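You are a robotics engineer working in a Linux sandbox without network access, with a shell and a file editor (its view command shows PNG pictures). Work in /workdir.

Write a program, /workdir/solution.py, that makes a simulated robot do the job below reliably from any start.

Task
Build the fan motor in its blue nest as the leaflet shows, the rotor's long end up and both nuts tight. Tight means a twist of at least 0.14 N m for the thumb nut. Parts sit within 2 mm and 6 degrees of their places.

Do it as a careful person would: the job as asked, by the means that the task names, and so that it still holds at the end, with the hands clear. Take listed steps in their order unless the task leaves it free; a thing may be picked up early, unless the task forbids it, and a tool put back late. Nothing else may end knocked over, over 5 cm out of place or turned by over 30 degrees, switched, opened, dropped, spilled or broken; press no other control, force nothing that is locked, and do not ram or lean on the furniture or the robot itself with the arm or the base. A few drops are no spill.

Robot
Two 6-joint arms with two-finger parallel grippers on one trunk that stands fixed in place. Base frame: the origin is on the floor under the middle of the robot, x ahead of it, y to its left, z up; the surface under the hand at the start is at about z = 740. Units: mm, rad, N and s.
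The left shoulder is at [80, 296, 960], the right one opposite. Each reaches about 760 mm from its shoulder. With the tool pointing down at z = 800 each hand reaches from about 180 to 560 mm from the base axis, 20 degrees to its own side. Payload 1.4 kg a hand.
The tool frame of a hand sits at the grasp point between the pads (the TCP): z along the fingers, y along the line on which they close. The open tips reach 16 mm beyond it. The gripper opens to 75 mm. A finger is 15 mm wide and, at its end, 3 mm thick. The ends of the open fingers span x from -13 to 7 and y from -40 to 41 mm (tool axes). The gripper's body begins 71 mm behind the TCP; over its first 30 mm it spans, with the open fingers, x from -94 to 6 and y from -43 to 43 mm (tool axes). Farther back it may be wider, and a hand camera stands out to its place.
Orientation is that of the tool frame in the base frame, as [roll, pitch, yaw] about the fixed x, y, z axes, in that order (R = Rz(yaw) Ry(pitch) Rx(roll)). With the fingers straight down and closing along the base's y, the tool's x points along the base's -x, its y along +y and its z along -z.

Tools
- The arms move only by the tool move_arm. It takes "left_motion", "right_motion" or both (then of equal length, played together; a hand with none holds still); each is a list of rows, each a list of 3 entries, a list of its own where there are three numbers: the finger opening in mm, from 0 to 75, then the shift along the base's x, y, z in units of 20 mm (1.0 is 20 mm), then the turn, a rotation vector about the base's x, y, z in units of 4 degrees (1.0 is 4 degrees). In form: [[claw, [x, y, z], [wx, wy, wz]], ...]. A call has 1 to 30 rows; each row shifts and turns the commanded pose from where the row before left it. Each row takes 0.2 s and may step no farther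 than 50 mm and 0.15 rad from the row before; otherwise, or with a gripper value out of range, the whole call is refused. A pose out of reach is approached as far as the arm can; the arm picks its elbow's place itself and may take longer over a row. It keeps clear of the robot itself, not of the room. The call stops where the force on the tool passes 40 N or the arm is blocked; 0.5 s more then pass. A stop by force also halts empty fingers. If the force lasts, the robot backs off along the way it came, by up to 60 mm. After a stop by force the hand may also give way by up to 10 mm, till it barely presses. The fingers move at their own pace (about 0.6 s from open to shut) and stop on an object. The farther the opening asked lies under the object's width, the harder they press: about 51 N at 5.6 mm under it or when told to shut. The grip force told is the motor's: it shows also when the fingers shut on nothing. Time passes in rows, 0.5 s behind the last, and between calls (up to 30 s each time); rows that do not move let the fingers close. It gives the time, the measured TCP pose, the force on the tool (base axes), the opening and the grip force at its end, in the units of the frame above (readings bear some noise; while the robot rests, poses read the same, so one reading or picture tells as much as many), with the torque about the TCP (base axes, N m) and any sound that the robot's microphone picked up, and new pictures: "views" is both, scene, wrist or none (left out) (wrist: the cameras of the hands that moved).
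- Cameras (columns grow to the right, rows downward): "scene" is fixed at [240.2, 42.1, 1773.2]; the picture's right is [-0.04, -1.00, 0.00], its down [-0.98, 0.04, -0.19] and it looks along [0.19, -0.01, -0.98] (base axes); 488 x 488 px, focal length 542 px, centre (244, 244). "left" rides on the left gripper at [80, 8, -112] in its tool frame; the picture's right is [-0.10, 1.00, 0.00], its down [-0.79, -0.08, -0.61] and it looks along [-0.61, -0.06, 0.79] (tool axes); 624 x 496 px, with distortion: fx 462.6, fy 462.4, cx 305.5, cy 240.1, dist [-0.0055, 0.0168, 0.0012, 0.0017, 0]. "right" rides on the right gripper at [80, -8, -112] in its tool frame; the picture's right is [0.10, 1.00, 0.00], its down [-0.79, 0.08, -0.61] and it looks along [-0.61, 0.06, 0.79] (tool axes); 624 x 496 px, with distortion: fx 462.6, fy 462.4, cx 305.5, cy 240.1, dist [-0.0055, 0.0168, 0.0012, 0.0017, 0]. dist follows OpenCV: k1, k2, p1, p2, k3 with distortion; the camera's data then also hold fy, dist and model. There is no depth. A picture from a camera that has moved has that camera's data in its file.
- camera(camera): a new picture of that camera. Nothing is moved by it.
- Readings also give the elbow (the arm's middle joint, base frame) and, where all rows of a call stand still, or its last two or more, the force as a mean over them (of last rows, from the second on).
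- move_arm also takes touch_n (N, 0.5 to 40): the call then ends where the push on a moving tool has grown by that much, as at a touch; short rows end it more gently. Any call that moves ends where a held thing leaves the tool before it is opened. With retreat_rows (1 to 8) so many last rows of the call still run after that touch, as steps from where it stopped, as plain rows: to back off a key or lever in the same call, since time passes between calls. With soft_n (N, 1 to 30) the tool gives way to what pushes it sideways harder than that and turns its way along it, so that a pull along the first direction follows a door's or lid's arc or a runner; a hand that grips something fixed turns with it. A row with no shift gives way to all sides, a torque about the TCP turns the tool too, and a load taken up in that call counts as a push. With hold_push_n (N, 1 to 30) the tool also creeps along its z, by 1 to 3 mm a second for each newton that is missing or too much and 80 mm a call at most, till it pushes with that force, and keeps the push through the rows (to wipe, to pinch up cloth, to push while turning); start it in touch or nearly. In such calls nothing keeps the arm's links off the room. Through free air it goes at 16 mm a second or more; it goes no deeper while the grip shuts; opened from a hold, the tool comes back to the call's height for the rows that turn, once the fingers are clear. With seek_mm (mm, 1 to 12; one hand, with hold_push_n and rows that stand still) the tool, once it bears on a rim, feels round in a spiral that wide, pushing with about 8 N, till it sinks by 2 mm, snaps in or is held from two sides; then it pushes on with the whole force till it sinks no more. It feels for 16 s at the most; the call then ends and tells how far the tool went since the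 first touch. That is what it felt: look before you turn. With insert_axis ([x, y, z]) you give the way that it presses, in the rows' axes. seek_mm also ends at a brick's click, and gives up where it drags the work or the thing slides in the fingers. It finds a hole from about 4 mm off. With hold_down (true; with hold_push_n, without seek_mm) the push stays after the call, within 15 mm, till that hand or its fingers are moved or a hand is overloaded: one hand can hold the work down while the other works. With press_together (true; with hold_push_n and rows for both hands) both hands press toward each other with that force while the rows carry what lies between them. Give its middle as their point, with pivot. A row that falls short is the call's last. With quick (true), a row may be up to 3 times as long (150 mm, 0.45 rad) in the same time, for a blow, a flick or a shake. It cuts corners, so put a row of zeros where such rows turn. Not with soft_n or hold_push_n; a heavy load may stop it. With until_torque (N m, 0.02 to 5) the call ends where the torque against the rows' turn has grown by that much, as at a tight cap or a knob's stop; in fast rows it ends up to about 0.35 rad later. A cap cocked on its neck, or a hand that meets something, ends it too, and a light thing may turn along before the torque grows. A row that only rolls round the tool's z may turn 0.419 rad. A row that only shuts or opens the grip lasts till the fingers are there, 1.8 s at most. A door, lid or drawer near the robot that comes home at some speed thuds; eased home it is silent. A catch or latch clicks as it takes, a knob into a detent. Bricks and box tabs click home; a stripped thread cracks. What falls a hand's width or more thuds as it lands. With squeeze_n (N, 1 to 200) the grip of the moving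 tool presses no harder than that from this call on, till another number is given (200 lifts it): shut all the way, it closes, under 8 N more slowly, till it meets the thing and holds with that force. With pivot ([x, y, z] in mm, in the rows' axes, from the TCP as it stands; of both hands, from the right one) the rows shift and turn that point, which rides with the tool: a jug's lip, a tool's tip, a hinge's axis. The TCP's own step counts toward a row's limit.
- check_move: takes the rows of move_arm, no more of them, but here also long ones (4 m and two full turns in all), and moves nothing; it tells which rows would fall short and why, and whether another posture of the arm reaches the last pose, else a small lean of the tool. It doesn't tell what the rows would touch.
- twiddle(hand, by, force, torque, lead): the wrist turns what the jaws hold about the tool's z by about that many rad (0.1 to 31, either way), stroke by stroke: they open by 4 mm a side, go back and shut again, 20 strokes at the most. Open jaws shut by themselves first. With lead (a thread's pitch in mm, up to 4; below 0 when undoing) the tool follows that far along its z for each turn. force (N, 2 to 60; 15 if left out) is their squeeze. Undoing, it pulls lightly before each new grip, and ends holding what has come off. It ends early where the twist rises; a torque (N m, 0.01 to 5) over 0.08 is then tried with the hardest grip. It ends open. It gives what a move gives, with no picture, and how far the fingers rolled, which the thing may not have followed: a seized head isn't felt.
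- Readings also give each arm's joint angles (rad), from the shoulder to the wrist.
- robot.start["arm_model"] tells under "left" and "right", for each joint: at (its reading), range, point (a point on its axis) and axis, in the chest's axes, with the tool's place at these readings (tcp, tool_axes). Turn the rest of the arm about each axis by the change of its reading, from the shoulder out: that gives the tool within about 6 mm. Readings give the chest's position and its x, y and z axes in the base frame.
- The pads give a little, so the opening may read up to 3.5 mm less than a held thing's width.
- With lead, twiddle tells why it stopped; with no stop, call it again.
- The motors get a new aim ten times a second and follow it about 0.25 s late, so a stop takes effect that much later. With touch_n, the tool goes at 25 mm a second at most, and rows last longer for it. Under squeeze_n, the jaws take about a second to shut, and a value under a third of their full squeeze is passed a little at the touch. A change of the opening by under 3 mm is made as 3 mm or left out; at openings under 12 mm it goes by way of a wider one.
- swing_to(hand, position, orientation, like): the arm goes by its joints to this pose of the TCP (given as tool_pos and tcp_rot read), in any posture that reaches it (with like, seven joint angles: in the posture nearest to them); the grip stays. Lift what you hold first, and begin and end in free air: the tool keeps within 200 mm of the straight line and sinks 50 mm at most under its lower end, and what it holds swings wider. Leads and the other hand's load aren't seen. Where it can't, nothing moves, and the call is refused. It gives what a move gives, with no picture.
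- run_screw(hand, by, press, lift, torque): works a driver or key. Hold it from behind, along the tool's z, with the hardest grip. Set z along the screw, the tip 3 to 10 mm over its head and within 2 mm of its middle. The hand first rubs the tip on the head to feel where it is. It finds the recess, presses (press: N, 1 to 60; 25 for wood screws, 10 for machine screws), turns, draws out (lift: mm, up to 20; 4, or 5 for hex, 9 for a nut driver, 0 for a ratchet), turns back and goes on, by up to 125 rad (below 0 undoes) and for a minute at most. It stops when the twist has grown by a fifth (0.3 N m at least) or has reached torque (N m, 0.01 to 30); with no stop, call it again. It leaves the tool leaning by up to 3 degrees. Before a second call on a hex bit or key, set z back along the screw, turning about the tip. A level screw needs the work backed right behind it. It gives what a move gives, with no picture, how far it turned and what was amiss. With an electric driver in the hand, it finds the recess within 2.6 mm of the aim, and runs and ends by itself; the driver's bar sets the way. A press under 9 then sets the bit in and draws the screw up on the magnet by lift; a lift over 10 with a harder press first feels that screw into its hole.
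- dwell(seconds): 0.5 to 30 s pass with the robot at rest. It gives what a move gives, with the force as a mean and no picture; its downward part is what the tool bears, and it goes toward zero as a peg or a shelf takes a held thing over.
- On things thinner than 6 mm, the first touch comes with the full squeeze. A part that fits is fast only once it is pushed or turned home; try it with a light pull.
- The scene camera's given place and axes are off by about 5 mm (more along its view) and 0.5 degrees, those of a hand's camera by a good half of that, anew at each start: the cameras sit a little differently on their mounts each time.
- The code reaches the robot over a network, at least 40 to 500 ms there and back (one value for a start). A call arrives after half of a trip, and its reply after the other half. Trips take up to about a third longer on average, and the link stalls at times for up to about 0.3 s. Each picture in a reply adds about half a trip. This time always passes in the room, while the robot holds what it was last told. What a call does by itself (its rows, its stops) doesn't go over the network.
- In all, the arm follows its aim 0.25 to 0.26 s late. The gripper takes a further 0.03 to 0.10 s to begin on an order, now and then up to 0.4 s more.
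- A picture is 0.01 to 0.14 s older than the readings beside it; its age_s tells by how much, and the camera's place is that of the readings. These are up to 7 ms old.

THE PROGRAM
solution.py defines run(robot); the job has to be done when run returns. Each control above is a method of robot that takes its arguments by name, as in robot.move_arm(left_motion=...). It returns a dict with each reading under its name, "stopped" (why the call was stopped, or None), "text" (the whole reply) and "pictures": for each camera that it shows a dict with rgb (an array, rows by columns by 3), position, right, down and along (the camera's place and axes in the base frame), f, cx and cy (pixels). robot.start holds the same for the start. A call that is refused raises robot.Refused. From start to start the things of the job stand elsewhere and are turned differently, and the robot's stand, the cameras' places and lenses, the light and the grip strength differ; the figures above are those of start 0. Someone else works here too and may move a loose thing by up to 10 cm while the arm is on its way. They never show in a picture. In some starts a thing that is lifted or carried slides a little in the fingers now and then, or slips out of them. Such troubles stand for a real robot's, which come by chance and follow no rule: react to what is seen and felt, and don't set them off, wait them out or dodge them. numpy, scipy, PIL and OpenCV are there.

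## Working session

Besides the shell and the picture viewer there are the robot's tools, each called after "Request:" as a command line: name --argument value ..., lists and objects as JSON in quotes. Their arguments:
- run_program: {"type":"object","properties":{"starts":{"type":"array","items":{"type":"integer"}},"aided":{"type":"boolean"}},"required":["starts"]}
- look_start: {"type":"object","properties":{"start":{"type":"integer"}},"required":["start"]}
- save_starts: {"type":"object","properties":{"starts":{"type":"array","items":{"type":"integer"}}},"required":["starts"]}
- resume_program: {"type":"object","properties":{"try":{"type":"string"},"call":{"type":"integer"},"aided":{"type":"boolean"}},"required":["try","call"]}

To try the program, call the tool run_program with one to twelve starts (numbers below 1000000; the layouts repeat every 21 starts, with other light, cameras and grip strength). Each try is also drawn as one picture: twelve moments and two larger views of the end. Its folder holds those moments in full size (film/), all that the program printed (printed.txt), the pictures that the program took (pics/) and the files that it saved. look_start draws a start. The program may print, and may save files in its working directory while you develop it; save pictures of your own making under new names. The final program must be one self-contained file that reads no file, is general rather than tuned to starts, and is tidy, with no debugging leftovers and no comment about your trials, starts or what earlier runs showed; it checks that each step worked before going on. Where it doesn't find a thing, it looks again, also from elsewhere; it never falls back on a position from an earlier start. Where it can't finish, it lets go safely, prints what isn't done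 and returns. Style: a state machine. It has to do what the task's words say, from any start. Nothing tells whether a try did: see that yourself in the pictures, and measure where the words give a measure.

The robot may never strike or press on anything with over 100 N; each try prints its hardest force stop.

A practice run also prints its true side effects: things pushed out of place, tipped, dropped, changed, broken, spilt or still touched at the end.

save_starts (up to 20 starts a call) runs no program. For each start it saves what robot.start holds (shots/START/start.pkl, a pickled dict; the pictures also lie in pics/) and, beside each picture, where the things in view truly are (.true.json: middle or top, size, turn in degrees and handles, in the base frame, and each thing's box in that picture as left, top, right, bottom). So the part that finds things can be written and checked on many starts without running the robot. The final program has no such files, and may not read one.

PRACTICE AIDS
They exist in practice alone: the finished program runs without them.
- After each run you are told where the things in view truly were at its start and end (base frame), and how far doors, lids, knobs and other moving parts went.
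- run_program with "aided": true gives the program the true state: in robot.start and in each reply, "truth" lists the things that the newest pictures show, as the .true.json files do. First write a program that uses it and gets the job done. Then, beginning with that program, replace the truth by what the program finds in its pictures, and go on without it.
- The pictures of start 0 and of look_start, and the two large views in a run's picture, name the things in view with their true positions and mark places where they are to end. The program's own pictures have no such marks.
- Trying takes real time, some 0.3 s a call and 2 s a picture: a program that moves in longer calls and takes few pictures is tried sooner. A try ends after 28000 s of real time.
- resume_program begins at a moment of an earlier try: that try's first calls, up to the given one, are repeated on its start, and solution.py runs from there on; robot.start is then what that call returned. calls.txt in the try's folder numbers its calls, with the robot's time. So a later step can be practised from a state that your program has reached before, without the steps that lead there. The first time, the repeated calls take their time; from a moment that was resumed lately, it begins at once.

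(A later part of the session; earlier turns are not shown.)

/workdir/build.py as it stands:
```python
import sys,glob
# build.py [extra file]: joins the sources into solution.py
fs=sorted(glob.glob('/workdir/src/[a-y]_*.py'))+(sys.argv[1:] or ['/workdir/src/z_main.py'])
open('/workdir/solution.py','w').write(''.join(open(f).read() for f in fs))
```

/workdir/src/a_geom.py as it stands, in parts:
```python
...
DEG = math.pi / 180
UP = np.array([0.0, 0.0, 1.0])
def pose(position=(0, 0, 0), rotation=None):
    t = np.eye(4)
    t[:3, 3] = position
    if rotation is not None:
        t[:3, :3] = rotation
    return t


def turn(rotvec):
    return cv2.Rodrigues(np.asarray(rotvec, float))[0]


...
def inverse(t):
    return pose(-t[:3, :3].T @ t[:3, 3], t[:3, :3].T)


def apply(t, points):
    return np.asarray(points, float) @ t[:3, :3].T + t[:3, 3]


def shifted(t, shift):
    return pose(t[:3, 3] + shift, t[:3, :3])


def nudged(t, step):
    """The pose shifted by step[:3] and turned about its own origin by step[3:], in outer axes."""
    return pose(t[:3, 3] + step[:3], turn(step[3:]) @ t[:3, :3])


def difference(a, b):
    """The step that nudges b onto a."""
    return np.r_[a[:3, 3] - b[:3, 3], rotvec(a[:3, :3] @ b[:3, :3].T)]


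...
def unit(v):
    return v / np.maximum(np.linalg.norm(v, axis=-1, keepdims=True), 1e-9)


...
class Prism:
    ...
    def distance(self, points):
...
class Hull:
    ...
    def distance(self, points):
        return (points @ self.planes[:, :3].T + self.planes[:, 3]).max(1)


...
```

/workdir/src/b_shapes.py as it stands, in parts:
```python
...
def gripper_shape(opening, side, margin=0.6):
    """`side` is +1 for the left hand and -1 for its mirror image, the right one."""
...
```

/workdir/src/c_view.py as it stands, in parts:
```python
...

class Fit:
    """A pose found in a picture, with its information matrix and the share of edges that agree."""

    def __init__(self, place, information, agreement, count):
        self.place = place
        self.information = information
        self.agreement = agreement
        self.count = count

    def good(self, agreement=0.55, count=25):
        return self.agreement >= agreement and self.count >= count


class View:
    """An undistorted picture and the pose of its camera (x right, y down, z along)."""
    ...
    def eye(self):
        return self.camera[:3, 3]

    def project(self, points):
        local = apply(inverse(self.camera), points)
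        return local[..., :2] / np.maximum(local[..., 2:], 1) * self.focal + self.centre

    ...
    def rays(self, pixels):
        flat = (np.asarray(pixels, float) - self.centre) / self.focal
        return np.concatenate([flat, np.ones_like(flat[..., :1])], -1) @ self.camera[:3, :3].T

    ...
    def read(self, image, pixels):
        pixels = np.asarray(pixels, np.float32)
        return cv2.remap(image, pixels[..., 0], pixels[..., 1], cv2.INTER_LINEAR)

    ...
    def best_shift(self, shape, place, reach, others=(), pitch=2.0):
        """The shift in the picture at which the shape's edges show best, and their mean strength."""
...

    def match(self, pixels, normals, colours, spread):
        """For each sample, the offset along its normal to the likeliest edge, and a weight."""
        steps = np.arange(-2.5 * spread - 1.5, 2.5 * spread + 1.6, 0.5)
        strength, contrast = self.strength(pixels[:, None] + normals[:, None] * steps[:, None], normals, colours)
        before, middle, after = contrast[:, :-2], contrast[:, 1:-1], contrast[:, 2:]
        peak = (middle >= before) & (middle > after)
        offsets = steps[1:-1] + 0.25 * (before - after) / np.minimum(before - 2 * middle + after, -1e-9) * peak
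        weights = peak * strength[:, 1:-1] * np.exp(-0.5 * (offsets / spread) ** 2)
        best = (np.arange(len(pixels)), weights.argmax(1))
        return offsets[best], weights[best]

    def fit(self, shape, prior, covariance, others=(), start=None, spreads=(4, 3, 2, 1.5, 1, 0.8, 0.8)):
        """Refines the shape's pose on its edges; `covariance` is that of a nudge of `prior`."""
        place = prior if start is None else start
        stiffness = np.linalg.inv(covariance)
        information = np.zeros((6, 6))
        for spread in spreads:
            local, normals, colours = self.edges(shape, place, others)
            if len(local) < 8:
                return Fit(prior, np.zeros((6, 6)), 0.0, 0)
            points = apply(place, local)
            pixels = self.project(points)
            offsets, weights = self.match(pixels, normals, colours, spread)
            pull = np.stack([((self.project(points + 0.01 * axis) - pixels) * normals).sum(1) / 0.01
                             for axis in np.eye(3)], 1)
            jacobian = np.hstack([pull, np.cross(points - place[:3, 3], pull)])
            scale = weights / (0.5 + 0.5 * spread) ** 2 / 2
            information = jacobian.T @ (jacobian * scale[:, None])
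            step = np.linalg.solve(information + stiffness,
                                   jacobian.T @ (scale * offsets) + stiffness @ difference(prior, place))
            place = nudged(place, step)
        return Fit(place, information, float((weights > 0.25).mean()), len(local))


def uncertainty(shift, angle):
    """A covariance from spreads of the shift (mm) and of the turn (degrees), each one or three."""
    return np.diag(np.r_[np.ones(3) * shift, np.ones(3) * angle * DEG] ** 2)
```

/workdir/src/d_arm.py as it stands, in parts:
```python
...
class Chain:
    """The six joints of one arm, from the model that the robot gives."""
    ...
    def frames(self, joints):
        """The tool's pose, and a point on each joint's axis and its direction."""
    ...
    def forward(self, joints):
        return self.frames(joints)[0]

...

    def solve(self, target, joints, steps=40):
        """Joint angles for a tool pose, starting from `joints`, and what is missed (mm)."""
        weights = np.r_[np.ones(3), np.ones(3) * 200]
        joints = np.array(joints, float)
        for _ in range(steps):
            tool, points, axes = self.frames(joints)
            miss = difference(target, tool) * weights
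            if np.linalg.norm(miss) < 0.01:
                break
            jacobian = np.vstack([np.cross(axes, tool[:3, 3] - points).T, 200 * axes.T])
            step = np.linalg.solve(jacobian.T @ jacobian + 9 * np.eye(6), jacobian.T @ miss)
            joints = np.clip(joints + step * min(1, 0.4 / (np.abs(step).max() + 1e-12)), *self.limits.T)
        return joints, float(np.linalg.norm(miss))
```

```bash
cd /workdir; cat > src/e_hand.py <<'EOF'


# ---------------------------------------------------------------------------------------------
# A hand: where it truly is, and how to take it somewhere
# ---------------------------------------------------------------------------------------------

OPEN = 75.0
HARDEST = 200.0
FRICTION = np.array([5.0, 15.0, 10.0, 7.5, 7.0, 7.0]) * 1e-3  # how far each joint trails its aim (rad)
SCATTER = np.array([2.0, 3.5, 3.5, 3.5, 2.0, 2.0]) * 1e-3  # of where a joint comes to rest (rad)
PLAY = np.array([3.0, 0.5, 0.5, 1.0, 2.0, 1.0]) * 1e-3  # half the backlash of each joint (rad)
STIFFNESS = np.array([80.0, 80.0, 80.0, 10.0, 10.0, 10.0])  # N m per rad
LINK_MASSES = (1.2, 1.0, 0.45, 0.4, 0.75)
NO_FORCE = np.zeros(3)

# The errors that each hand learns from its pictures.
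OFFSETS, SAG, SLACK, TOOL, MOUNTING, LOCAL, SUBJECT = (slice(i, i + 6) for i in range(0, 42, 6))
ERROR_SPREAD = np.r_[[0.04] * 6, 0.06 / STIFFNESS, [0.4] * 6, [1.5] * 3, [0.01] * 3,
                     [10.0] * 3, [0.02] * 3, [0.5] * 3, [0.002] * 3, [0.0] * 6]


class Trouble(Exception):
    """Something went otherwise than planned; the step may be tried again."""


def lever(arm):
    """Turns a nudge about one point into the same nudge about a point `arm` further."""
    matrix = np.eye(6)
    matrix[:3, 3:] = np.cross(arm, np.eye(3))
    return matrix


class Lag:
    """Learns where each joint rests beside its aim: off by a droop, and behind by friction."""

    def __init__(self):
        self.values = np.c_[np.zeros(6), FRICTION]
        self.doubt = np.array([np.diag([0.005, 0.25 * friction]) ** 2 for friction in FRICTION])

    def offset(self, lead):
        """`lead` is the way that each joint went last, from -1 to 1."""
        return self.values[:, 0] - lead * self.values[:, 1]

    def learn(self, offset, lead, moved):
        self.doubt += np.diag([0.008, 0.003]) ** 2 * (np.linalg.norm(moved) + 0.01)
        offset = np.where(np.abs(moved) < 1e-3, offset - lead * 1.5e-3, offset)
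        surprise = offset - self.offset(lead)
        for joint in np.flatnonzero((np.abs(lead) > 0.99) & (np.abs(surprise) < 0.03)):
            slope = np.array([1, -lead[joint]])
            shared = self.doubt[joint] @ slope
            gain = shared / (slope @ shared + SCATTER[joint] ** 2)
            self.values[joint] += gain * np.clip(surprise[joint], -0.012, 0.012)
            self.doubt[joint] -= np.outer(gain, shared)


class Hand:
    """Poses are true ones, in the frame that the nest fixes; `joints` are the motors' readings."""

    def __init__(self, robot, name):
        self.robot = robot
        self.name = name
        self.side = 1 if name == "left" else -1
        self.chain = Chain(robot.start, name)
        self.errors = np.zeros(len(ERROR_SPREAD))
        self.errors[SAG] = 0.08 / STIFFNESS
        self.doubt = np.diag(ERROR_SPREAD ** 2)
        self.lag = Lag()
        self.subject = None
        self.weight = 0.0
        self.push = NO_FORCE
        self.slack = np.zeros(6)
        self.claw = OPEN
        self.calibrated = False
        self.joints = np.array(robot.start[name + "_joint angles"])[self.chain.used]
        self.take(robot.start)
        self.command, self.aim = self.read, self.joints
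        self.mount = inverse(self.read) @ View(robot.start["pictures"][name]).camera

    # ----- readings

    def take(self, reply):
        self.reply = reply
        self.read = pose(reply[self.name + "_tool_pos"],
                         Rotation.from_euler("xyz", reply[self.name + "_tcp_rot"]).as_matrix())
        self.opening = reply[self.name + "_opening"]
        joints = np.array(reply[self.name + "_joint angles"])[self.chain.used]
        weights = np.array([5.0] * 3 + [0.7e3] * 3)  # against the noise of the joints' own readings
        slopes = self.chain.jacobian(joints) * weights[:, None]
        miss = difference(self.read, self.chain.forward(joints)) * weights
        self.pass_through(joints + np.linalg.solve(slopes.T @ slopes + 1e6 * np.eye(6), slopes.T @ miss))

    def pass_through(self, joints):
        """Follows the backlash, and lets the local error fade with the way gone."""
        self.slack = np.clip(self.slack + (joints - self.joints) / PLAY, -1, 1)
        kept = math.exp(-np.linalg.norm(joints - self.joints) / 0.6)
        self.joints = joints
        self.errors[LOCAL] *= kept
        self.doubt[LOCAL] *= kept
        self.doubt[:, LOCAL] *= kept
        self.doubt[LOCAL, LOCAL] += np.diag(ERROR_SPREAD[LOCAL] ** 2) * (1 - kept ** 2) * 1.3

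    def twist(self, axis):
        """The torque that the motors tell of, about the upright line through `axis` (N m)."""
        force = self.reply[self.name + "_ft_force"]
        return self.reply[self.name + "_torque"][2] + np.cross(self.place[:3, 3] - axis, force)[2] / 1000

    def model(self, joints):
        """The true pose at these readings, and how it depends on the errors."""
        tool, points, axes = self.chain.frames(joints)
        centres = [points[1:3].mean(0), points[2:4].mean(0), points[3], points[4], apply(tool, [-43, 0, -95])]
        torque = (np.cross(tool[:3, 3] - points, -self.push - self.weight * UP) * axes).sum(1) / 1000
        for link, (mass, centre) in enumerate(zip(LINK_MASSES, centres)):
            torque[:link + 2] += (np.cross(centre - points, -9.81e-3 * mass * UP) * axes).sum(1)[:link + 2]
        slack = -PLAY * self.slack
        e = self.errors
        true_joints = joints + e[OFFSETS] + e[SAG] * torque + (1 + e[SLACK]) * slack
        shoulder = self.chain.points[0]
        place = nudged(pose(shoulder), e[MOUNTING]) @ pose(-shoulder) @ self.chain.forward(true_joints)
        place = nudged(place @ nudged(np.eye(4), e[TOOL]), e[LOCAL])
        jacobian = self.chain.jacobian(true_joints)
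        return place, np.hstack([jacobian, jacobian * torque, jacobian * slack, np.kron(np.eye(2), place[:3, :3]),
                                 lever(place[:3, 3] - shoulder), np.eye(6), np.zeros((6, 6))])

    @property
    def place(self):
        return self.model(self.joints)[0]

    def joints_for(self, target, joints=None):
        """The readings at which the tool is at `target`, and what is missed (mm)."""
        joints = self.chain.guess(target) if joints is None else joints
        for _ in range(2):
            joints, miss = self.chain.solve(self.chain.forward(joints) @ inverse(self.model(joints)[0]) @ target, joints)
        return joints, miss

    def reach(self, target, bend=0.7):
        """The readings for `target` if it lies well within reach, else None."""
        joints, miss = self.joints_for(target)
        room = np.minimum(joints - self.chain.limits[:, 0], self.chain.limits[:, 1] - joints)
        return joints if miss < 0.5 and joints[2] > bend and room.min() > 0.12 else None

    def bearing_of(self, point):
        """The heading that points straight out from the shoulder toward `point`, and its distance."""
        way = np.asarray(point)[:2] - self.chain.points[0][:2]
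        return math.atan2(way[1], way[0]), float(np.linalg.norm(way))

    def body(self):
        return gripper_shape(self.opening, self.side), self.place

    # ----- pictures

    def view(self):
        """A picture from this hand's camera, at the pose that the camera is believed to have."""
        if self.name not in (self.reply.get("pictures") or {}):
            self.reply = {**self.reply, "pictures": self.robot.camera(camera=self.name)["pictures"]}
        view = View(self.reply["pictures"][self.name])
        view.camera = self.place @ self.mount
        return view

    def find_mount(self):
        """Measures how the camera sits, from the outline of the fingers."""
        view = self.view()
        view.camera = self.mount
        fingers = gripper_shape(self.opening, self.side)
        fingers.solids = []
        tries = []
        for depth in (-4, 0, 4):
            start = pose(view.camera[:3, 2] * depth)
            shift, score = view.best_shift(fingers, start, 30)
            tries.append((score, shifted(start, (view.rays(view.centre + shift) - view.rays(view.centre)) * 130)))
        fit = view.fit(fingers, np.eye(4), uncertainty(3, 0.25), start=max(tries, key=lambda t: t[0])[1],
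                       spreads=WIDE)
        if fit.good(0.75):
            self.mount = inverse(fit.place) @ self.mount
        return fit.good(0.75)

    def attend(self, place, covariance):
        """Makes a loose thing the subject, whose pose is then learnt along with the hand's errors."""
        self.subject = place
        self.errors[SUBJECT] = 0
        self.doubt[SUBJECT] = self.doubt[:, SUBJECT] = 0
        self.doubt[SUBJECT, SUBJECT] = covariance

    def measure(self, view, shape, place=None, others=(), **options):
        """Fits a fixed thing at `place`, or else the subject."""
        loose = place is None
        place = self.subject if loose else place
        tool, slopes = self.model(self.joints)
        slopes = -lever(place[:3, 3] - tool[:3, 3]) @ slopes
        slopes[:, SUBJECT] = np.eye(6) * loose
        covariance = slopes @ self.doubt @ slopes.T
        fit = view.fit(shape, place, covariance, [self.body(), *others], **options)
        fit.slopes, fit.covariance, fit.step = slopes, covariance, difference(fit.place, place)
        return fit

    def learn(self, fit, view):
        shared = self.doubt @ fit.slopes.T
        self.errors += shared @ np.linalg.solve(fit.covariance, fit.step)
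        self.doubt -= shared @ np.linalg.solve(np.eye(6) + fit.information @ fit.covariance, fit.information) @ shared.T
        self.doubt = (self.doubt + self.doubt.T) / 2
        self.doubt[LOCAL, LOCAL] += np.diag(ERROR_SPREAD[LOCAL] ** 2) * 0.03
        if self.subject is not None:
            self.subject = nudged(self.subject, self.errors[SUBJECT])
            self.errors[SUBJECT] = 0
        view.camera = self.place @ self.mount

    # ----- moves

    def play(self, aims, claws, look=False, **options):
        """One row for each set of joint aims, or more where the step would be too long."""
        rows = []
        for aim, claw in zip(aims, claws):
            whole = difference(self.chain.forward(aim), self.command)
            count = 1 + int(max(np.linalg.norm(whole[:3]) / 47, np.linalg.norm(whole[3:]) / 0.145))
            rows += [[float(claw), (whole[:3] / count / 20).tolist(), (whole[3:] / count / (4 * DEG)).tolist()]] * count
            self.command, self.aim, self.claw = nudged(self.command, whole), aim, claw
        rows += [[float(self.claw), [0, 0, 0], [0, 0, 0]]] * look
        for first in range(0, len(rows), 30):
            if look and first + 30 >= len(rows):
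                options["views"] = "wrist"
            reply = self.robot.move_arm(**{self.name + "_motion": rows[first:first + 30]}, **options)
            self.take(reply)
            if "the measured one" in reply["text"]:
                self.command, self.aim = self.read, self.joints
            elif "out of reach" in reply["text"]:
                self.command, self.aim = self.read, self.joints
            if reply["stopped"]:
                raise Trouble(reply["stopped"])

    def aim_for(self, joints, lead):
        """The aim at which the joints rest at these readings, under the load and the push."""
        torque = self.chain.jacobian(joints)[:3].T @ (self.push + self.weight * UP) / 1000
        return joints + torque / STIFFNESS - self.lag.offset(lead)

    def spaced(self, route, pace):
        """Joint readings for rows of at most `pace` mm along the route, easing in and out."""
        fine = np.vstack([np.linspace(a, b, 2 + int(np.abs(b - a).max() / 0.05))[:-1]
                          for a, b in zip(route, route[1:])] + [route[-1]])
        poses = [self.chain.forward(joints) for joints in fine]
        steps = np.array([difference(b, a) for a, b in zip(poses, poses[1:])])
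        way = np.r_[0, np.cumsum(np.maximum(np.linalg.norm(steps[:, :3], axis=1),
                                            np.linalg.norm(steps[:, 3:], axis=1) * 280) + 1e-9)]
        count = math.ceil(way[-1] / pace) + (way[-1] > pace / 2)
        speeds = np.minimum(1, np.minimum(np.arange(count) + 1, count - np.arange(count)) / 2)
        marks = np.cumsum(speeds) / speeds.sum() * way[-1]
        return np.array([np.interp(marks, way, column) for column in fine.T]).T

    def follow(self, route, pace=38, claw=None, free=True, **options):
        """Follows a list of joint readings. `free` tells that nothing is touched at the end."""
        start, lead, aims = self.joints, np.zeros(6), []
        for joints in self.spaced([start, *route], pace):
            lead = np.clip(lead + (joints - self.joints) / 1.2e-3, -1, 1)
            aims.append(self.aim_for(joints, lead))
            self.pass_through(joints)
        self.play(aims, [self.claw if claw is None else claw] * len(aims), **options)
        if free:
            self.lag.learn(self.joints - route[-1] + self.lag.offset(lead), lead, self.joints - start)

    def line(self, targets):
        """Joint readings along straight lines through the given poses."""
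        route, place, joints = [], self.place, self.joints
        for target in targets:
            step = difference(target, place)
            count = 1 + int(max(np.linalg.norm(step[:3]) / 20, np.linalg.norm(step[3:]) / 0.1))
            for i in range(count):
                joints, miss = self.joints_for(nudged(place, step * (i + 1) / count), joints)
                if miss > 3 or joints[2] < 0.35:
                    raise Trouble(f"a pose is out of the {self.name} arm's reach")
                route.append(joints)
            place = target
        return route

    def go(self, *targets, **options):
        self.follow(self.line(targets), **options)

    def ease(self):
        """Ends any push, so that the arm stays where it is when the fingers open."""
        self.push = NO_FORCE
        self.play([self.aim_for(self.joints, 0)], [self.claw])

    def grip(self, claw, **options):
        self.play([self.aim], [claw], **options)
EOF
python - <<'EOF'
s=open('/workdir/src/d_arm.py').read()
s=s.replace('''    def solve(self, target, joints, steps=40):''','''    def guess(self, target):
        """Joint angles, elbow up, from which to search for a pose with the fingers down or outward."""
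        way = apply(target, [-43, 0, -167]) - self.points[0]
        heading = math.atan2(way[1], way[0])
        local = turn(-UP * heading) @ target[:3, :3]
        pitch = math.atan2(local[0, 2], -local[2, 2])
        bend = 2 * math.acos(min(0.95, math.hypot(*way[:2]) / 540))
        return np.array([-heading, 1.5 - bend / 1.6, bend, 1.5 - pitch - bend / 2.7, 1.57, 0.0])

    def solve(self, target, joints, steps=25):''')
open('/workdir/src/d_arm.py','w').write(s)
s=open('/workdir/src/c_view.py').read()
s=s.replace('''

class Fit:''','''
# How far (pixels) a fit looks for edges, round by round.
NARROW = (4, 3, 2, 1.5, 1, 0.8, 0.8)
WIDE = (8, 6, 6, 4, 4, 3, 2, 1.5, 1, 0.8, 0.8)


class Fit:''',1).replace("spreads=(4, 3, 2, 1.5, 1, 0.8, 0.8)):","spreads=NARROW):")
s=s.replace('''    def match(self''','''    def locate(self, shape, place, reach, others=()):
        """The pose shifted across the line of sight to where the shape shows best, and how well."""
        middle = apply(place, shape.samples[:, :3].mean(0))
        shift, score = self.best_shift(shape, place, reach, others, max(1.0, reach / 22))
        before, after = unit(self.rays(self.project(middle) + [[0, 0], shift]))
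        return shifted(place, (after - before) * np.linalg.norm(middle - self.eye)), score

    def match(self''')
open('/workdir/src/c_view.py','w').write(s)
EOF
cat > devrun.py <<'EOF'

# ---- development harness
import pickle,time,os
np.set_printoptions(precision=2,suppress=True,linewidth=200)
D6=np.array([1,1,1,1/DEG,1/DEG,1/DEG])
EOF
cat > exp1.py <<'EOF'
def run(robot):
    for n in ('left','right'):
        h=Hand(robot,n);print(h.find_mount())
        q=np.array([-h.side*.8,.05,1.6,1.25,1.57,0]);h.follow([q]);print(h.place[:3,3],(h.joints-q)*1e3)
    r=robot.camera(camera='scene')
    pickle.dump((r['pictures']['scene'],r.get('truth'),robot.start['truth']),open('scene.pkl','wb'))
EOF
python build.py devrun.py exp1.py
```

```text
(no output)
```

Request:
run_program --starts '[22,23,24,25,26,27,28,29,30,31,32,33]' --aided true

```text
start 22: the program ran to its end; ended at 6 s after 3 calls; force stops 0; side effects: none; picture: runs/028_start22/film.png
truly, at the start (base frame, mm): ball bearing middle [447.0, 117.0, 743.0], turned 10.0 degrees; ball bearing middle [554.0, 414.0, 743.0], turned 34.0 degrees; wound stator middle [650.0, 172.0, 758.0], turned -180.0 degrees; rotor middle [419.0, 237.0, 786.0], turned -60.0 degrees; front motor bracket middle [553.0, -96.0, 752.0], turned 109.0 degrees; thumb nut middle [331.0, 111.0, 746.0], turned -154.0 degrees; thumb nut middle [543.0, -180.0, 746.0], turned -48.0 degrees; rear motor bracket middle [535.0, 190.0, 783.0], turned -90.0 degrees
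truly, at the end (base frame, mm): ball bearing middle [447.0, 117.0, 743.0], turned 10.0 degrees; ball bearing middle [554.0, 414.0, 743.0], turned 34.0 degrees; wound stator middle [650.0, 172.0, 758.0], turned -180.0 degrees; rotor middle [419.0, 237.0, 786.0], turned -60.0 degrees; front motor bracket middle [553.0, -96.0, 752.0], turned 109.0 degrees; thumb nut middle [331.0, 111.0, 746.0], turned -154.0 degrees; thumb nut middle [543.0, -180.0, 746.0], turned -48.0 degrees
True
[ 266.58  511.41 1017.81] [-2.84 -4.04  0.51 -3.88 -7.72 -5.67]
True
[ 265.24  -89.81 1017.33] [ 0.62 -6.74  5.79 -1.56  4.2   0.28]

start 23: the program ran to its end; ended at 5 s after 3 calls; force stops 0; side effects: none; picture: runs/028_start23/film.png
truly, at the start (base frame, mm): ball bearing middle [653.0, -1.0, 743.0], turned -92.0 degrees; ball bearing middle [451.0, 244.0, 743.0], turned 97.0 degrees; wound stator middle [550.0, 179.0, 758.0], turned 141.0 degrees; rotor middle [651.0, 152.0, 786.0], turned 0.0 degrees; front motor bracket middle [400.0, -45.0, 752.0], turned 44.0 degrees; thumb nut middle [461.0, 170.0, 746.0], turned -140.0 degrees; thumb nut middle [542.0, -231.0, 746.0], turned 5.0 degrees; rear motor bracket middle [535.0, 40.0, 783.0], turned -90.0 degrees
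truly, at the end (base frame, mm): ball bearing middle [653.0, -1.0, 743.0], turned -92.0 degrees; ball bearing middle [451.0, 244.0, 743.0], turned 97.0 degrees; wound stator middle [550.0, 179.0, 758.0], turned 141.0 degrees; rotor middle [651.0, 152.0, 786.0], turned 0.0 degrees; front motor bracket middle [400.0, -45.0, 752.0], turned 44.0 degrees; thumb nut middle [461.0, 170.0, 746.0], turned -140.0 degrees; thumb nut middle [542.0, -231.0, 746.0], turned 5.0 degrees; rear motor bracket middle [535.0, 40.0, 783.0], turned -90.0 degrees
True
[ 266.86  511.57 1017.51] [-1.08 -1.64 -0.72 -3.48 -2.99 -2.48]
True
[ 266.27  -90.04 1016.98] [ 0.2  -1.61  1.87  3.35  7.39 -0.12]

start 24: the program ran to its end; ended at 6 s after 3 calls; force stops 0; side effects: none; picture: runs/028_start24/film.png
truly, at the start (base frame, mm): ball bearing middle [472.0, 294.0, 743.0], turned -137.0 degrees; ball bearing middle [496.0, -4.0, 743.0], turned 70.0 degrees; wound stator middle [631.0, 168.0, 758.0], turned -161.0 degrees; rotor middle [515.0, -62.0, 786.0], turned -133.0 degrees; front motor bracket middle [390.0, -64.0, 752.0], turned 76.0 degrees; thumb nut middle [582.0, 289.0, 746.0], turned -27.0 degrees; thumb nut middle [424.0, 184.0, 746.0], turned -149.0 degrees; rear motor bracket middle [535.0, 140.0, 783.0], turned -90.0 degrees
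truly, at the end (base frame, mm): ball bearing middle [472.0, 294.0, 743.0], turned -137.0 degrees; ball bearing middle [496.0, -4.0, 743.0], turned 70.0 degrees; wound stator middle [631.0, 168.0, 758.0], turned -161.0 degrees; rotor middle [515.0, -62.0, 786.0], turned -133.0 degrees; front motor bracket middle [390.0, -64.0, 752.0], turned 76.0 degrees; thumb nut middle [582.0, 289.0, 746.0], turned -27.0 degrees; thumb nut middle [424.0, 184.0, 746.0], turned -149.0 degrees; rear motor bracket middle [535.0, 140.0, 783.0], turned -90.0 degrees
True
[ 264.86  511.96 1018.08] [-5.81 -8.87  5.65 -5.48 -0.62 -0.39]
True
[ 267.28  -86.27 1018.78] [  1.8    5.04 -11.87  -0.68  -4.49   5.4 ]

start 25: the program ran to its end; ended at 6 s after 3 calls; force stops 0; side effects: none; picture: runs/028_start25/film.png
truly, at the start (base frame, mm): ball bearing middle [394.0, -120.0, 743.0], turned -128.0 degrees; ball bearing middle [458.0, 155.0, 743.0], turned -105.0 degrees; wound stator middle [564.0, 141.0, 758.0], turned 31.0 degrees; rotor middle [668.0, 31.0, 786.0], turned 56.0 degrees; front motor bracket middle [362.0, -219.0, 752.0], turned 57.0 degrees; thumb nut middle [449.0, -50.0, 746.0], turned -62.0 degrees; thumb nut middle [336.0, -56.0, 746.0], turned -129.0 degrees; rear motor bracket middle [535.0, -10.0, 783.0], turned -90.0 degrees
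truly, at the end (base frame, mm): ball bearing middle [394.0, -120.0, 743.0], turned -128.0 degrees; ball bearing middle [458.0, 155.0, 743.0], turned -105.0 degrees; wound stator middle [564.0, 141.0, 758.0], turned 31.0 degrees; rotor middle [668.0, 31.0, 786.0], turned 56.0 degrees; front motor bracket middle [362.0, -219.0, 752.0], turned 57.0 degrees; thumb nut middle [449.0, -50.0, 746.0], turned -62.0 degrees; thumb nut middle [336.0, -56.0, 746.0], turned -129.0 degrees; rear motor bracket middle [535.0, -10.0, 783.0], turned -90.0 degrees
True
[ 265.26  513.38 1018.64] [-1.7   1.2  -6.15  3.27 15.18  2.27]
True
[ 264.85  -88.99 1017.41] [-3.45 -4.36  4.32 -0.28 -8.36 -3.06]

start 26: the program ran to its end; ended at 5 s after 3 calls; force stops 0; side effects: none; picture: runs/028_start26/film.png
truly, at the start (base frame, mm): ball bearing middle [431.0, -84.0, 743.0], turned 134.0 degrees; ball bearing middle [648.0, 218.0, 743.0], turned 31.0 degrees; wound stator middle [393.0, 3.0, 758.0], turned -178.0 degrees; rotor middle [619.0, 61.0, 786.0], turned 45.0 degrees; front motor bracket middle [424.0, -304.0, 752.0], turned -109.0 degrees; thumb nut middle [655.0, -30.0, 746.0], turned -157.0 degrees; thumb nut middle [518.0, -383.0, 746.0], turned 24.0 degrees; rear motor bracket middle [535.0, -10.0, 783.0], turned -90.0 degrees
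truly, at the end (base frame, mm): ball bearing middle [431.0, -84.0, 743.0], turned 134.0 degrees; ball bearing middle [648.0, 218.0, 743.0], turned 31.0 degrees; wound stator middle [393.0, 3.0, 758.0], turned -178.0 degrees; rotor middle [619.0, 61.0, 786.0], turned 45.0 degrees; front motor bracket middle [424.0, -304.0, 752.0], turned -109.0 degrees; thumb nut middle [655.0, -30.0, 746.0], turned -157.0 degrees; thumb nut middle [518.0, -383.0, 746.0], turned 24.0 degrees; rear motor bracket middle [535.0, -10.0, 783.0], turned -90.0 degrees
True
[ 266.28  512.66 1017.96] [-3.62 -3.35 -0.82 -5.42 -0.87 -1.64]
True
[ 265.8   -88.05 1018.53] [-1.6  -6.29 -0.22 -3.64 -6.54  2.24]

start 27: the program ran to its end; ended at 6 s after 3 calls; force stops 0; side effects: none; picture: runs/028_start27/film.png
truly, at the start (base frame, mm): ball bearing middle [424.0, -34.0, 743.0], turned -44.0 degrees; ball bearing middle [519.0, 102.0, 743.0], turned 67.0 degrees; wound stator middle [565.0, 215.0, 758.0], turned -113.0 degrees; rotor middle [461.0, 23.0, 786.0], turned -98.0 degrees; front motor bracket middle [548.0, -287.0, 752.0], turned -144.0 degrees; thumb nut middle [431.0, 91.0, 746.0], turned -148.0 degrees; thumb nut middle [600.0, 130.0, 746.0], turned 106.0 degrees; rear motor bracket middle [585.0, -10.0, 783.0], turned -90.0 degrees
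truly, at the end (base frame, mm): ball bearing middle [424.0, -34.0, 743.0], turned -44.0 degrees; ball bearing middle [519.0, 102.0, 743.0], turned 67.0 degrees; wound stator middle [565.0, 215.0, 758.0], turned -113.0 degrees; rotor middle [461.0, 23.0, 786.0], turned -98.0 degrees; front motor bracket middle [548.0, -287.0, 752.0], turned -144.0 degrees; thumb nut middle [431.0, 91.0, 746.0], turned -148.0 degrees; thumb nut middle [600.0, 130.0, 746.0], turned 106.0 degrees; rear motor bracket middle [585.0, -10.0, 783.0], turned -90.0 degrees
True
[ 264.66  511.77 1017.26] [-1.48 -5.32  4.08 -1.54  9.77 -1.26]
True
[ 265.84  -88.36 1016.65] [ 0.78  1.61  0.08  1.52  0.92 -0.04]

start 28: the program ran to its end; ended at 6 s after 3 calls; force stops 0; side effects: none; picture: runs/028_start28/film.png
truly, at the start (base frame, mm): ball bearing middle [628.0, -36.0, 743.0], turned 79.0 degrees; ball bearing middle [508.0, 285.0, 743.0], turned 90.0 degrees; wound stator middle [552.0, 144.0, 758.0], turned 84.0 degrees; rotor middle [653.0, -165.0, 786.0], turned -140.0 degrees; front motor bracket middle [458.0, -261.0, 752.0], turned 138.0 degrees; thumb nut middle [485.0, 122.0, 746.0], turned -124.0 degrees; thumb nut middle [435.0, -109.0, 746.0], turned 109.0 degrees; rear motor bracket middle [535.0, -10.0, 783.0], turned -90.0 degrees
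truly, at the end (base frame, mm): ball bearing middle [628.0, -36.0, 743.0], turned 79.0 degrees; ball bearing middle [508.0, 285.0, 743.0], turned 90.0 degrees; wound stator middle [552.0, 144.0, 758.0], turned 84.0 degrees; rotor middle [653.0, -165.0, 786.0], turned -140.0 degrees; front motor bracket middle [458.0, -261.0, 752.0], turned 138.0 degrees; thumb nut middle [485.0, 122.0, 746.0], turned -124.0 degrees; thumb nut middle [435.0, -109.0, 746.0], turned 109.0 degrees; rear motor bracket middle [535.0, -10.0, 783.0], turned -90.0 degrees
True
[ 265.84  510.76 1018.27] [ 3.38 -5.69  0.5   1.72 -0.75  0.32]
True
[ 264.88  -89.04 1016.65] [ 1.25 -4.63  6.44 -2.91 -1.21 -1.79]

start 29: the program ran to its end; ended at 5 s after 3 calls; force stops 0; side effects: none; picture: runs/028_start29/film.png
truly, at the start (base frame, mm): ball bearing middle [688.0, 43.0, 743.0], turned -108.0 degrees; ball bearing middle [368.0, 77.0, 743.0], turned 169.0 degrees; wound stator middle [531.0, 164.0, 758.0], turned 123.0 degrees; rotor middle [414.0, 21.0, 786.0], turned 66.0 degrees; front motor bracket middle [426.0, -86.0, 752.0], turned -178.0 degrees; thumb nut middle [465.0, 79.0, 746.0], turned 5.0 degrees; thumb nut middle [368.0, -227.0, 746.0], turned -146.0 degrees; rear motor bracket middle [535.0, -10.0, 783.0], turned -90.0 degrees
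truly, at the end (base frame, mm): ball bearing middle [688.0, 43.0, 743.0], turned -108.0 degrees; ball bearing middle [368.0, 77.0, 743.0], turned 169.0 degrees; wound stator middle [531.0, 164.0, 758.0], turned 123.0 degrees; rotor middle [414.0, 21.0, 786.0], turned 66.0 degrees; front motor bracket middle [426.0, -86.0, 752.0], turned -178.0 degrees; thumb nut middle [465.0, 79.0, 746.0], turned 5.0 degrees; rear motor bracket middle [535.0, -10.0, 783.0], turned -90.0 degrees
True
[ 266.58  512.1  1017.22] [-2.77 -2.72  2.62 -6.53 -2.91 -0.68]
True
[ 265.1   -90.1  1016.18] [ 1.43 -3.39  7.06  0.53  4.43 -3.8 ]

start 30: the program ran to its end; ended at 5 s after 3 calls; force stops 0; side effects: none; picture: runs/028_start30/film.png
truly, at the start (base frame, mm): ball bearing middle [436.0, 452.0, 743.0], turned 1.0 degrees; ball bearing middle [483.0, 100.0, 743.0], turned 41.0 degrees; wound stator middle [662.0, 44.0, 758.0], turned 40.0 degrees; rotor middle [470.0, 44.0, 786.0], turned -138.0 degrees; front motor bracket middle [371.0, 148.0, 752.0], turned -74.0 degrees; thumb nut middle [579.0, 288.0, 746.0], turned -91.0 degrees; thumb nut middle [662.0, -103.0, 746.0], turned 128.0 degrees; rear motor bracket middle [535.0, 190.0, 783.0], turned -90.0 degrees
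truly, at the end (base frame, mm): ball bearing middle [436.0, 452.0, 743.0], turned 1.0 degrees; ball bearing middle [483.0, 100.0, 743.0], turned 41.0 degrees; wound stator middle [662.0, 44.0, 758.0], turned 40.0 degrees; rotor middle [470.0, 44.0, 786.0], turned -138.0 degrees; front motor bracket middle [371.0, 148.0, 752.0], turned -74.0 degrees; thumb nut middle [579.0, 288.0, 746.0], turned -91.0 degrees; thumb nut middle [662.0, -103.0, 746.0], turned 128.0 degrees
True
[ 264.1   509.41 1018.05] [ -1.53 -15.2   12.34  -4.19  -2.41  -2.65]
True
[ 265.28  -89.38 1016.54] [-0.53 -4.82  7.12 -4.23 -3.12 -0.  ]

start 31: the program ran to its end; ended at 5 s after 3 calls; force stops 0; side effects: none; picture: runs/028_start31/film.png
truly, at the start (base frame, mm): ball bearing middle [447.0, 14.0, 743.0], turned -66.0 degrees; ball bearing middle [522.0, 347.0, 743.0], turned 114.0 degrees; wound stator middle [660.0, 298.0, 758.0], turned 90.0 degrees; rotor middle [377.0, 37.0, 786.0], turned -85.0 degrees; front motor bracket middle [386.0, 133.0, 752.0], turned 27.0 degrees; thumb nut middle [391.0, 314.0, 746.0], turned 116.0 degrees; thumb nut middle [504.0, -53.0, 746.0], turned 100.0 degrees; rear motor bracket middle [535.0, 190.0, 783.0], turned -90.0 degrees
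truly, at the end (base frame, mm): ball bearing middle [447.0, 14.0, 743.0], turned -66.0 degrees; ball bearing middle [522.0, 347.0, 743.0], turned 114.0 degrees; wound stator middle [660.0, 298.0, 758.0], turned 90.0 degrees; rotor middle [377.0, 37.0, 786.0], turned -85.0 degrees; front motor bracket middle [386.0, 133.0, 752.0], turned 27.0 degrees; thumb nut middle [391.0, 314.0, 746.0], turned 116.0 degrees; thumb nut middle [504.0, -53.0, 746.0], turned 100.0 degrees
True
[ 264.35  511.66 1017.11] [-4.96 -7.99  8.5  -5.98  3.03 -4.97]
True
[ 265.23  -89.45 1017.15] [-2.15 -4.15  4.13 -0.78 -2.89  0.01]

start 32: the program ran to its end; ended at 6 s after 3 calls; force stops 0; side effects: none; picture: runs/028_start32/film.png
truly, at the start (base frame, mm): ball bearing middle [439.0, 90.0, 743.0], turned -29.0 degrees; ball bearing middle [390.0, 182.0, 743.0], turned 96.0 degrees; wound stator middle [481.0, 213.0, 758.0], turned 102.0 degrees; rotor middle [433.0, 13.0, 786.0], turned -5.0 degrees; front motor bracket middle [620.0, -196.0, 752.0], turned 105.0 degrees; thumb nut middle [654.0, -73.0, 746.0], turned 161.0 degrees; thumb nut middle [550.0, -296.0, 746.0], turned -51.0 degrees; rear motor bracket middle [535.0, 40.0, 783.0], turned -90.0 degrees
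truly, at the end (base frame, mm): ball bearing middle [439.0, 90.0, 743.0], turned -29.0 degrees; ball bearing middle [390.0, 182.0, 743.0], turned 96.0 degrees; wound stator middle [481.0, 213.0, 758.0], turned 102.0 degrees; rotor middle [433.0, 13.0, 786.0], turned -5.0 degrees; front motor bracket middle [620.0, -196.0, 752.0], turned 105.0 degrees; thumb nut middle [654.0, -73.0, 746.0], turned 161.0 degrees; thumb nut middle [550.0, -296.0, 746.0], turned -51.0 degrees; rear motor bracket middle [535.0, 40.0, 783.0], turned -90.0 degrees
True
[ 267.01  513.03 1019.32] [ -1.33  -8.3    0.48 -10.4    7.58   3.09]
True
[ 266.02  -88.7  1018.54] [ 1.36 -1.66 -4.9   5.44  2.76  2.55]

start 33: the program ran to its end; ended at 6 s after 3 calls; force stops 0; side effects: none; picture: runs/028_start33/film.png
truly, at the start (base frame, mm): ball bearing middle [523.0, -116.0, 743.0], turned -78.0 degrees; ball bearing middle [310.0, 13.0, 743.0], turned 24.0 degrees; wound stator middle [588.0, 111.0, 758.0], turned 162.0 degrees; rotor middle [507.0, -344.0, 786.0], turned 135.0 degrees; front motor bracket middle [355.0, -60.0, 752.0], turned -50.0 degrees; thumb nut middle [404.0, 43.0, 746.0], turned 129.0 degrees; thumb nut middle [380.0, -211.0, 746.0], turned 22.0 degrees; rear motor bracket middle [535.0, -10.0, 783.0], turned -90.0 degrees
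truly, at the end (base frame, mm): ball bearing middle [523.0, -116.0, 743.0], turned -78.0 degrees; ball bearing middle [310.0, 13.0, 743.0], turned 24.0 degrees; wound stator middle [588.0, 111.0, 758.0], turned 162.0 degrees; rotor middle [507.0, -344.0, 786.0], turned 135.0 degrees; front motor bracket middle [355.0, -60.0, 752.0], turned -50.0 degrees; thumb nut middle [404.0, 43.0, 746.0], turned 129.0 degrees; thumb nut middle [380.0, -211.0, 746.0], turned 22.0 degrees; rear motor bracket middle [535.0, -10.0, 783.0], turned -90.0 degrees
True
[ 265.25  512.   1017.27] [ 0.74 -1.05  0.02  0.26 11.6  -3.09]
True
[ 265.26  -89.87 1017.31] [ 1.06 -7.61  6.8  -2.2   4.28  1.73]
```

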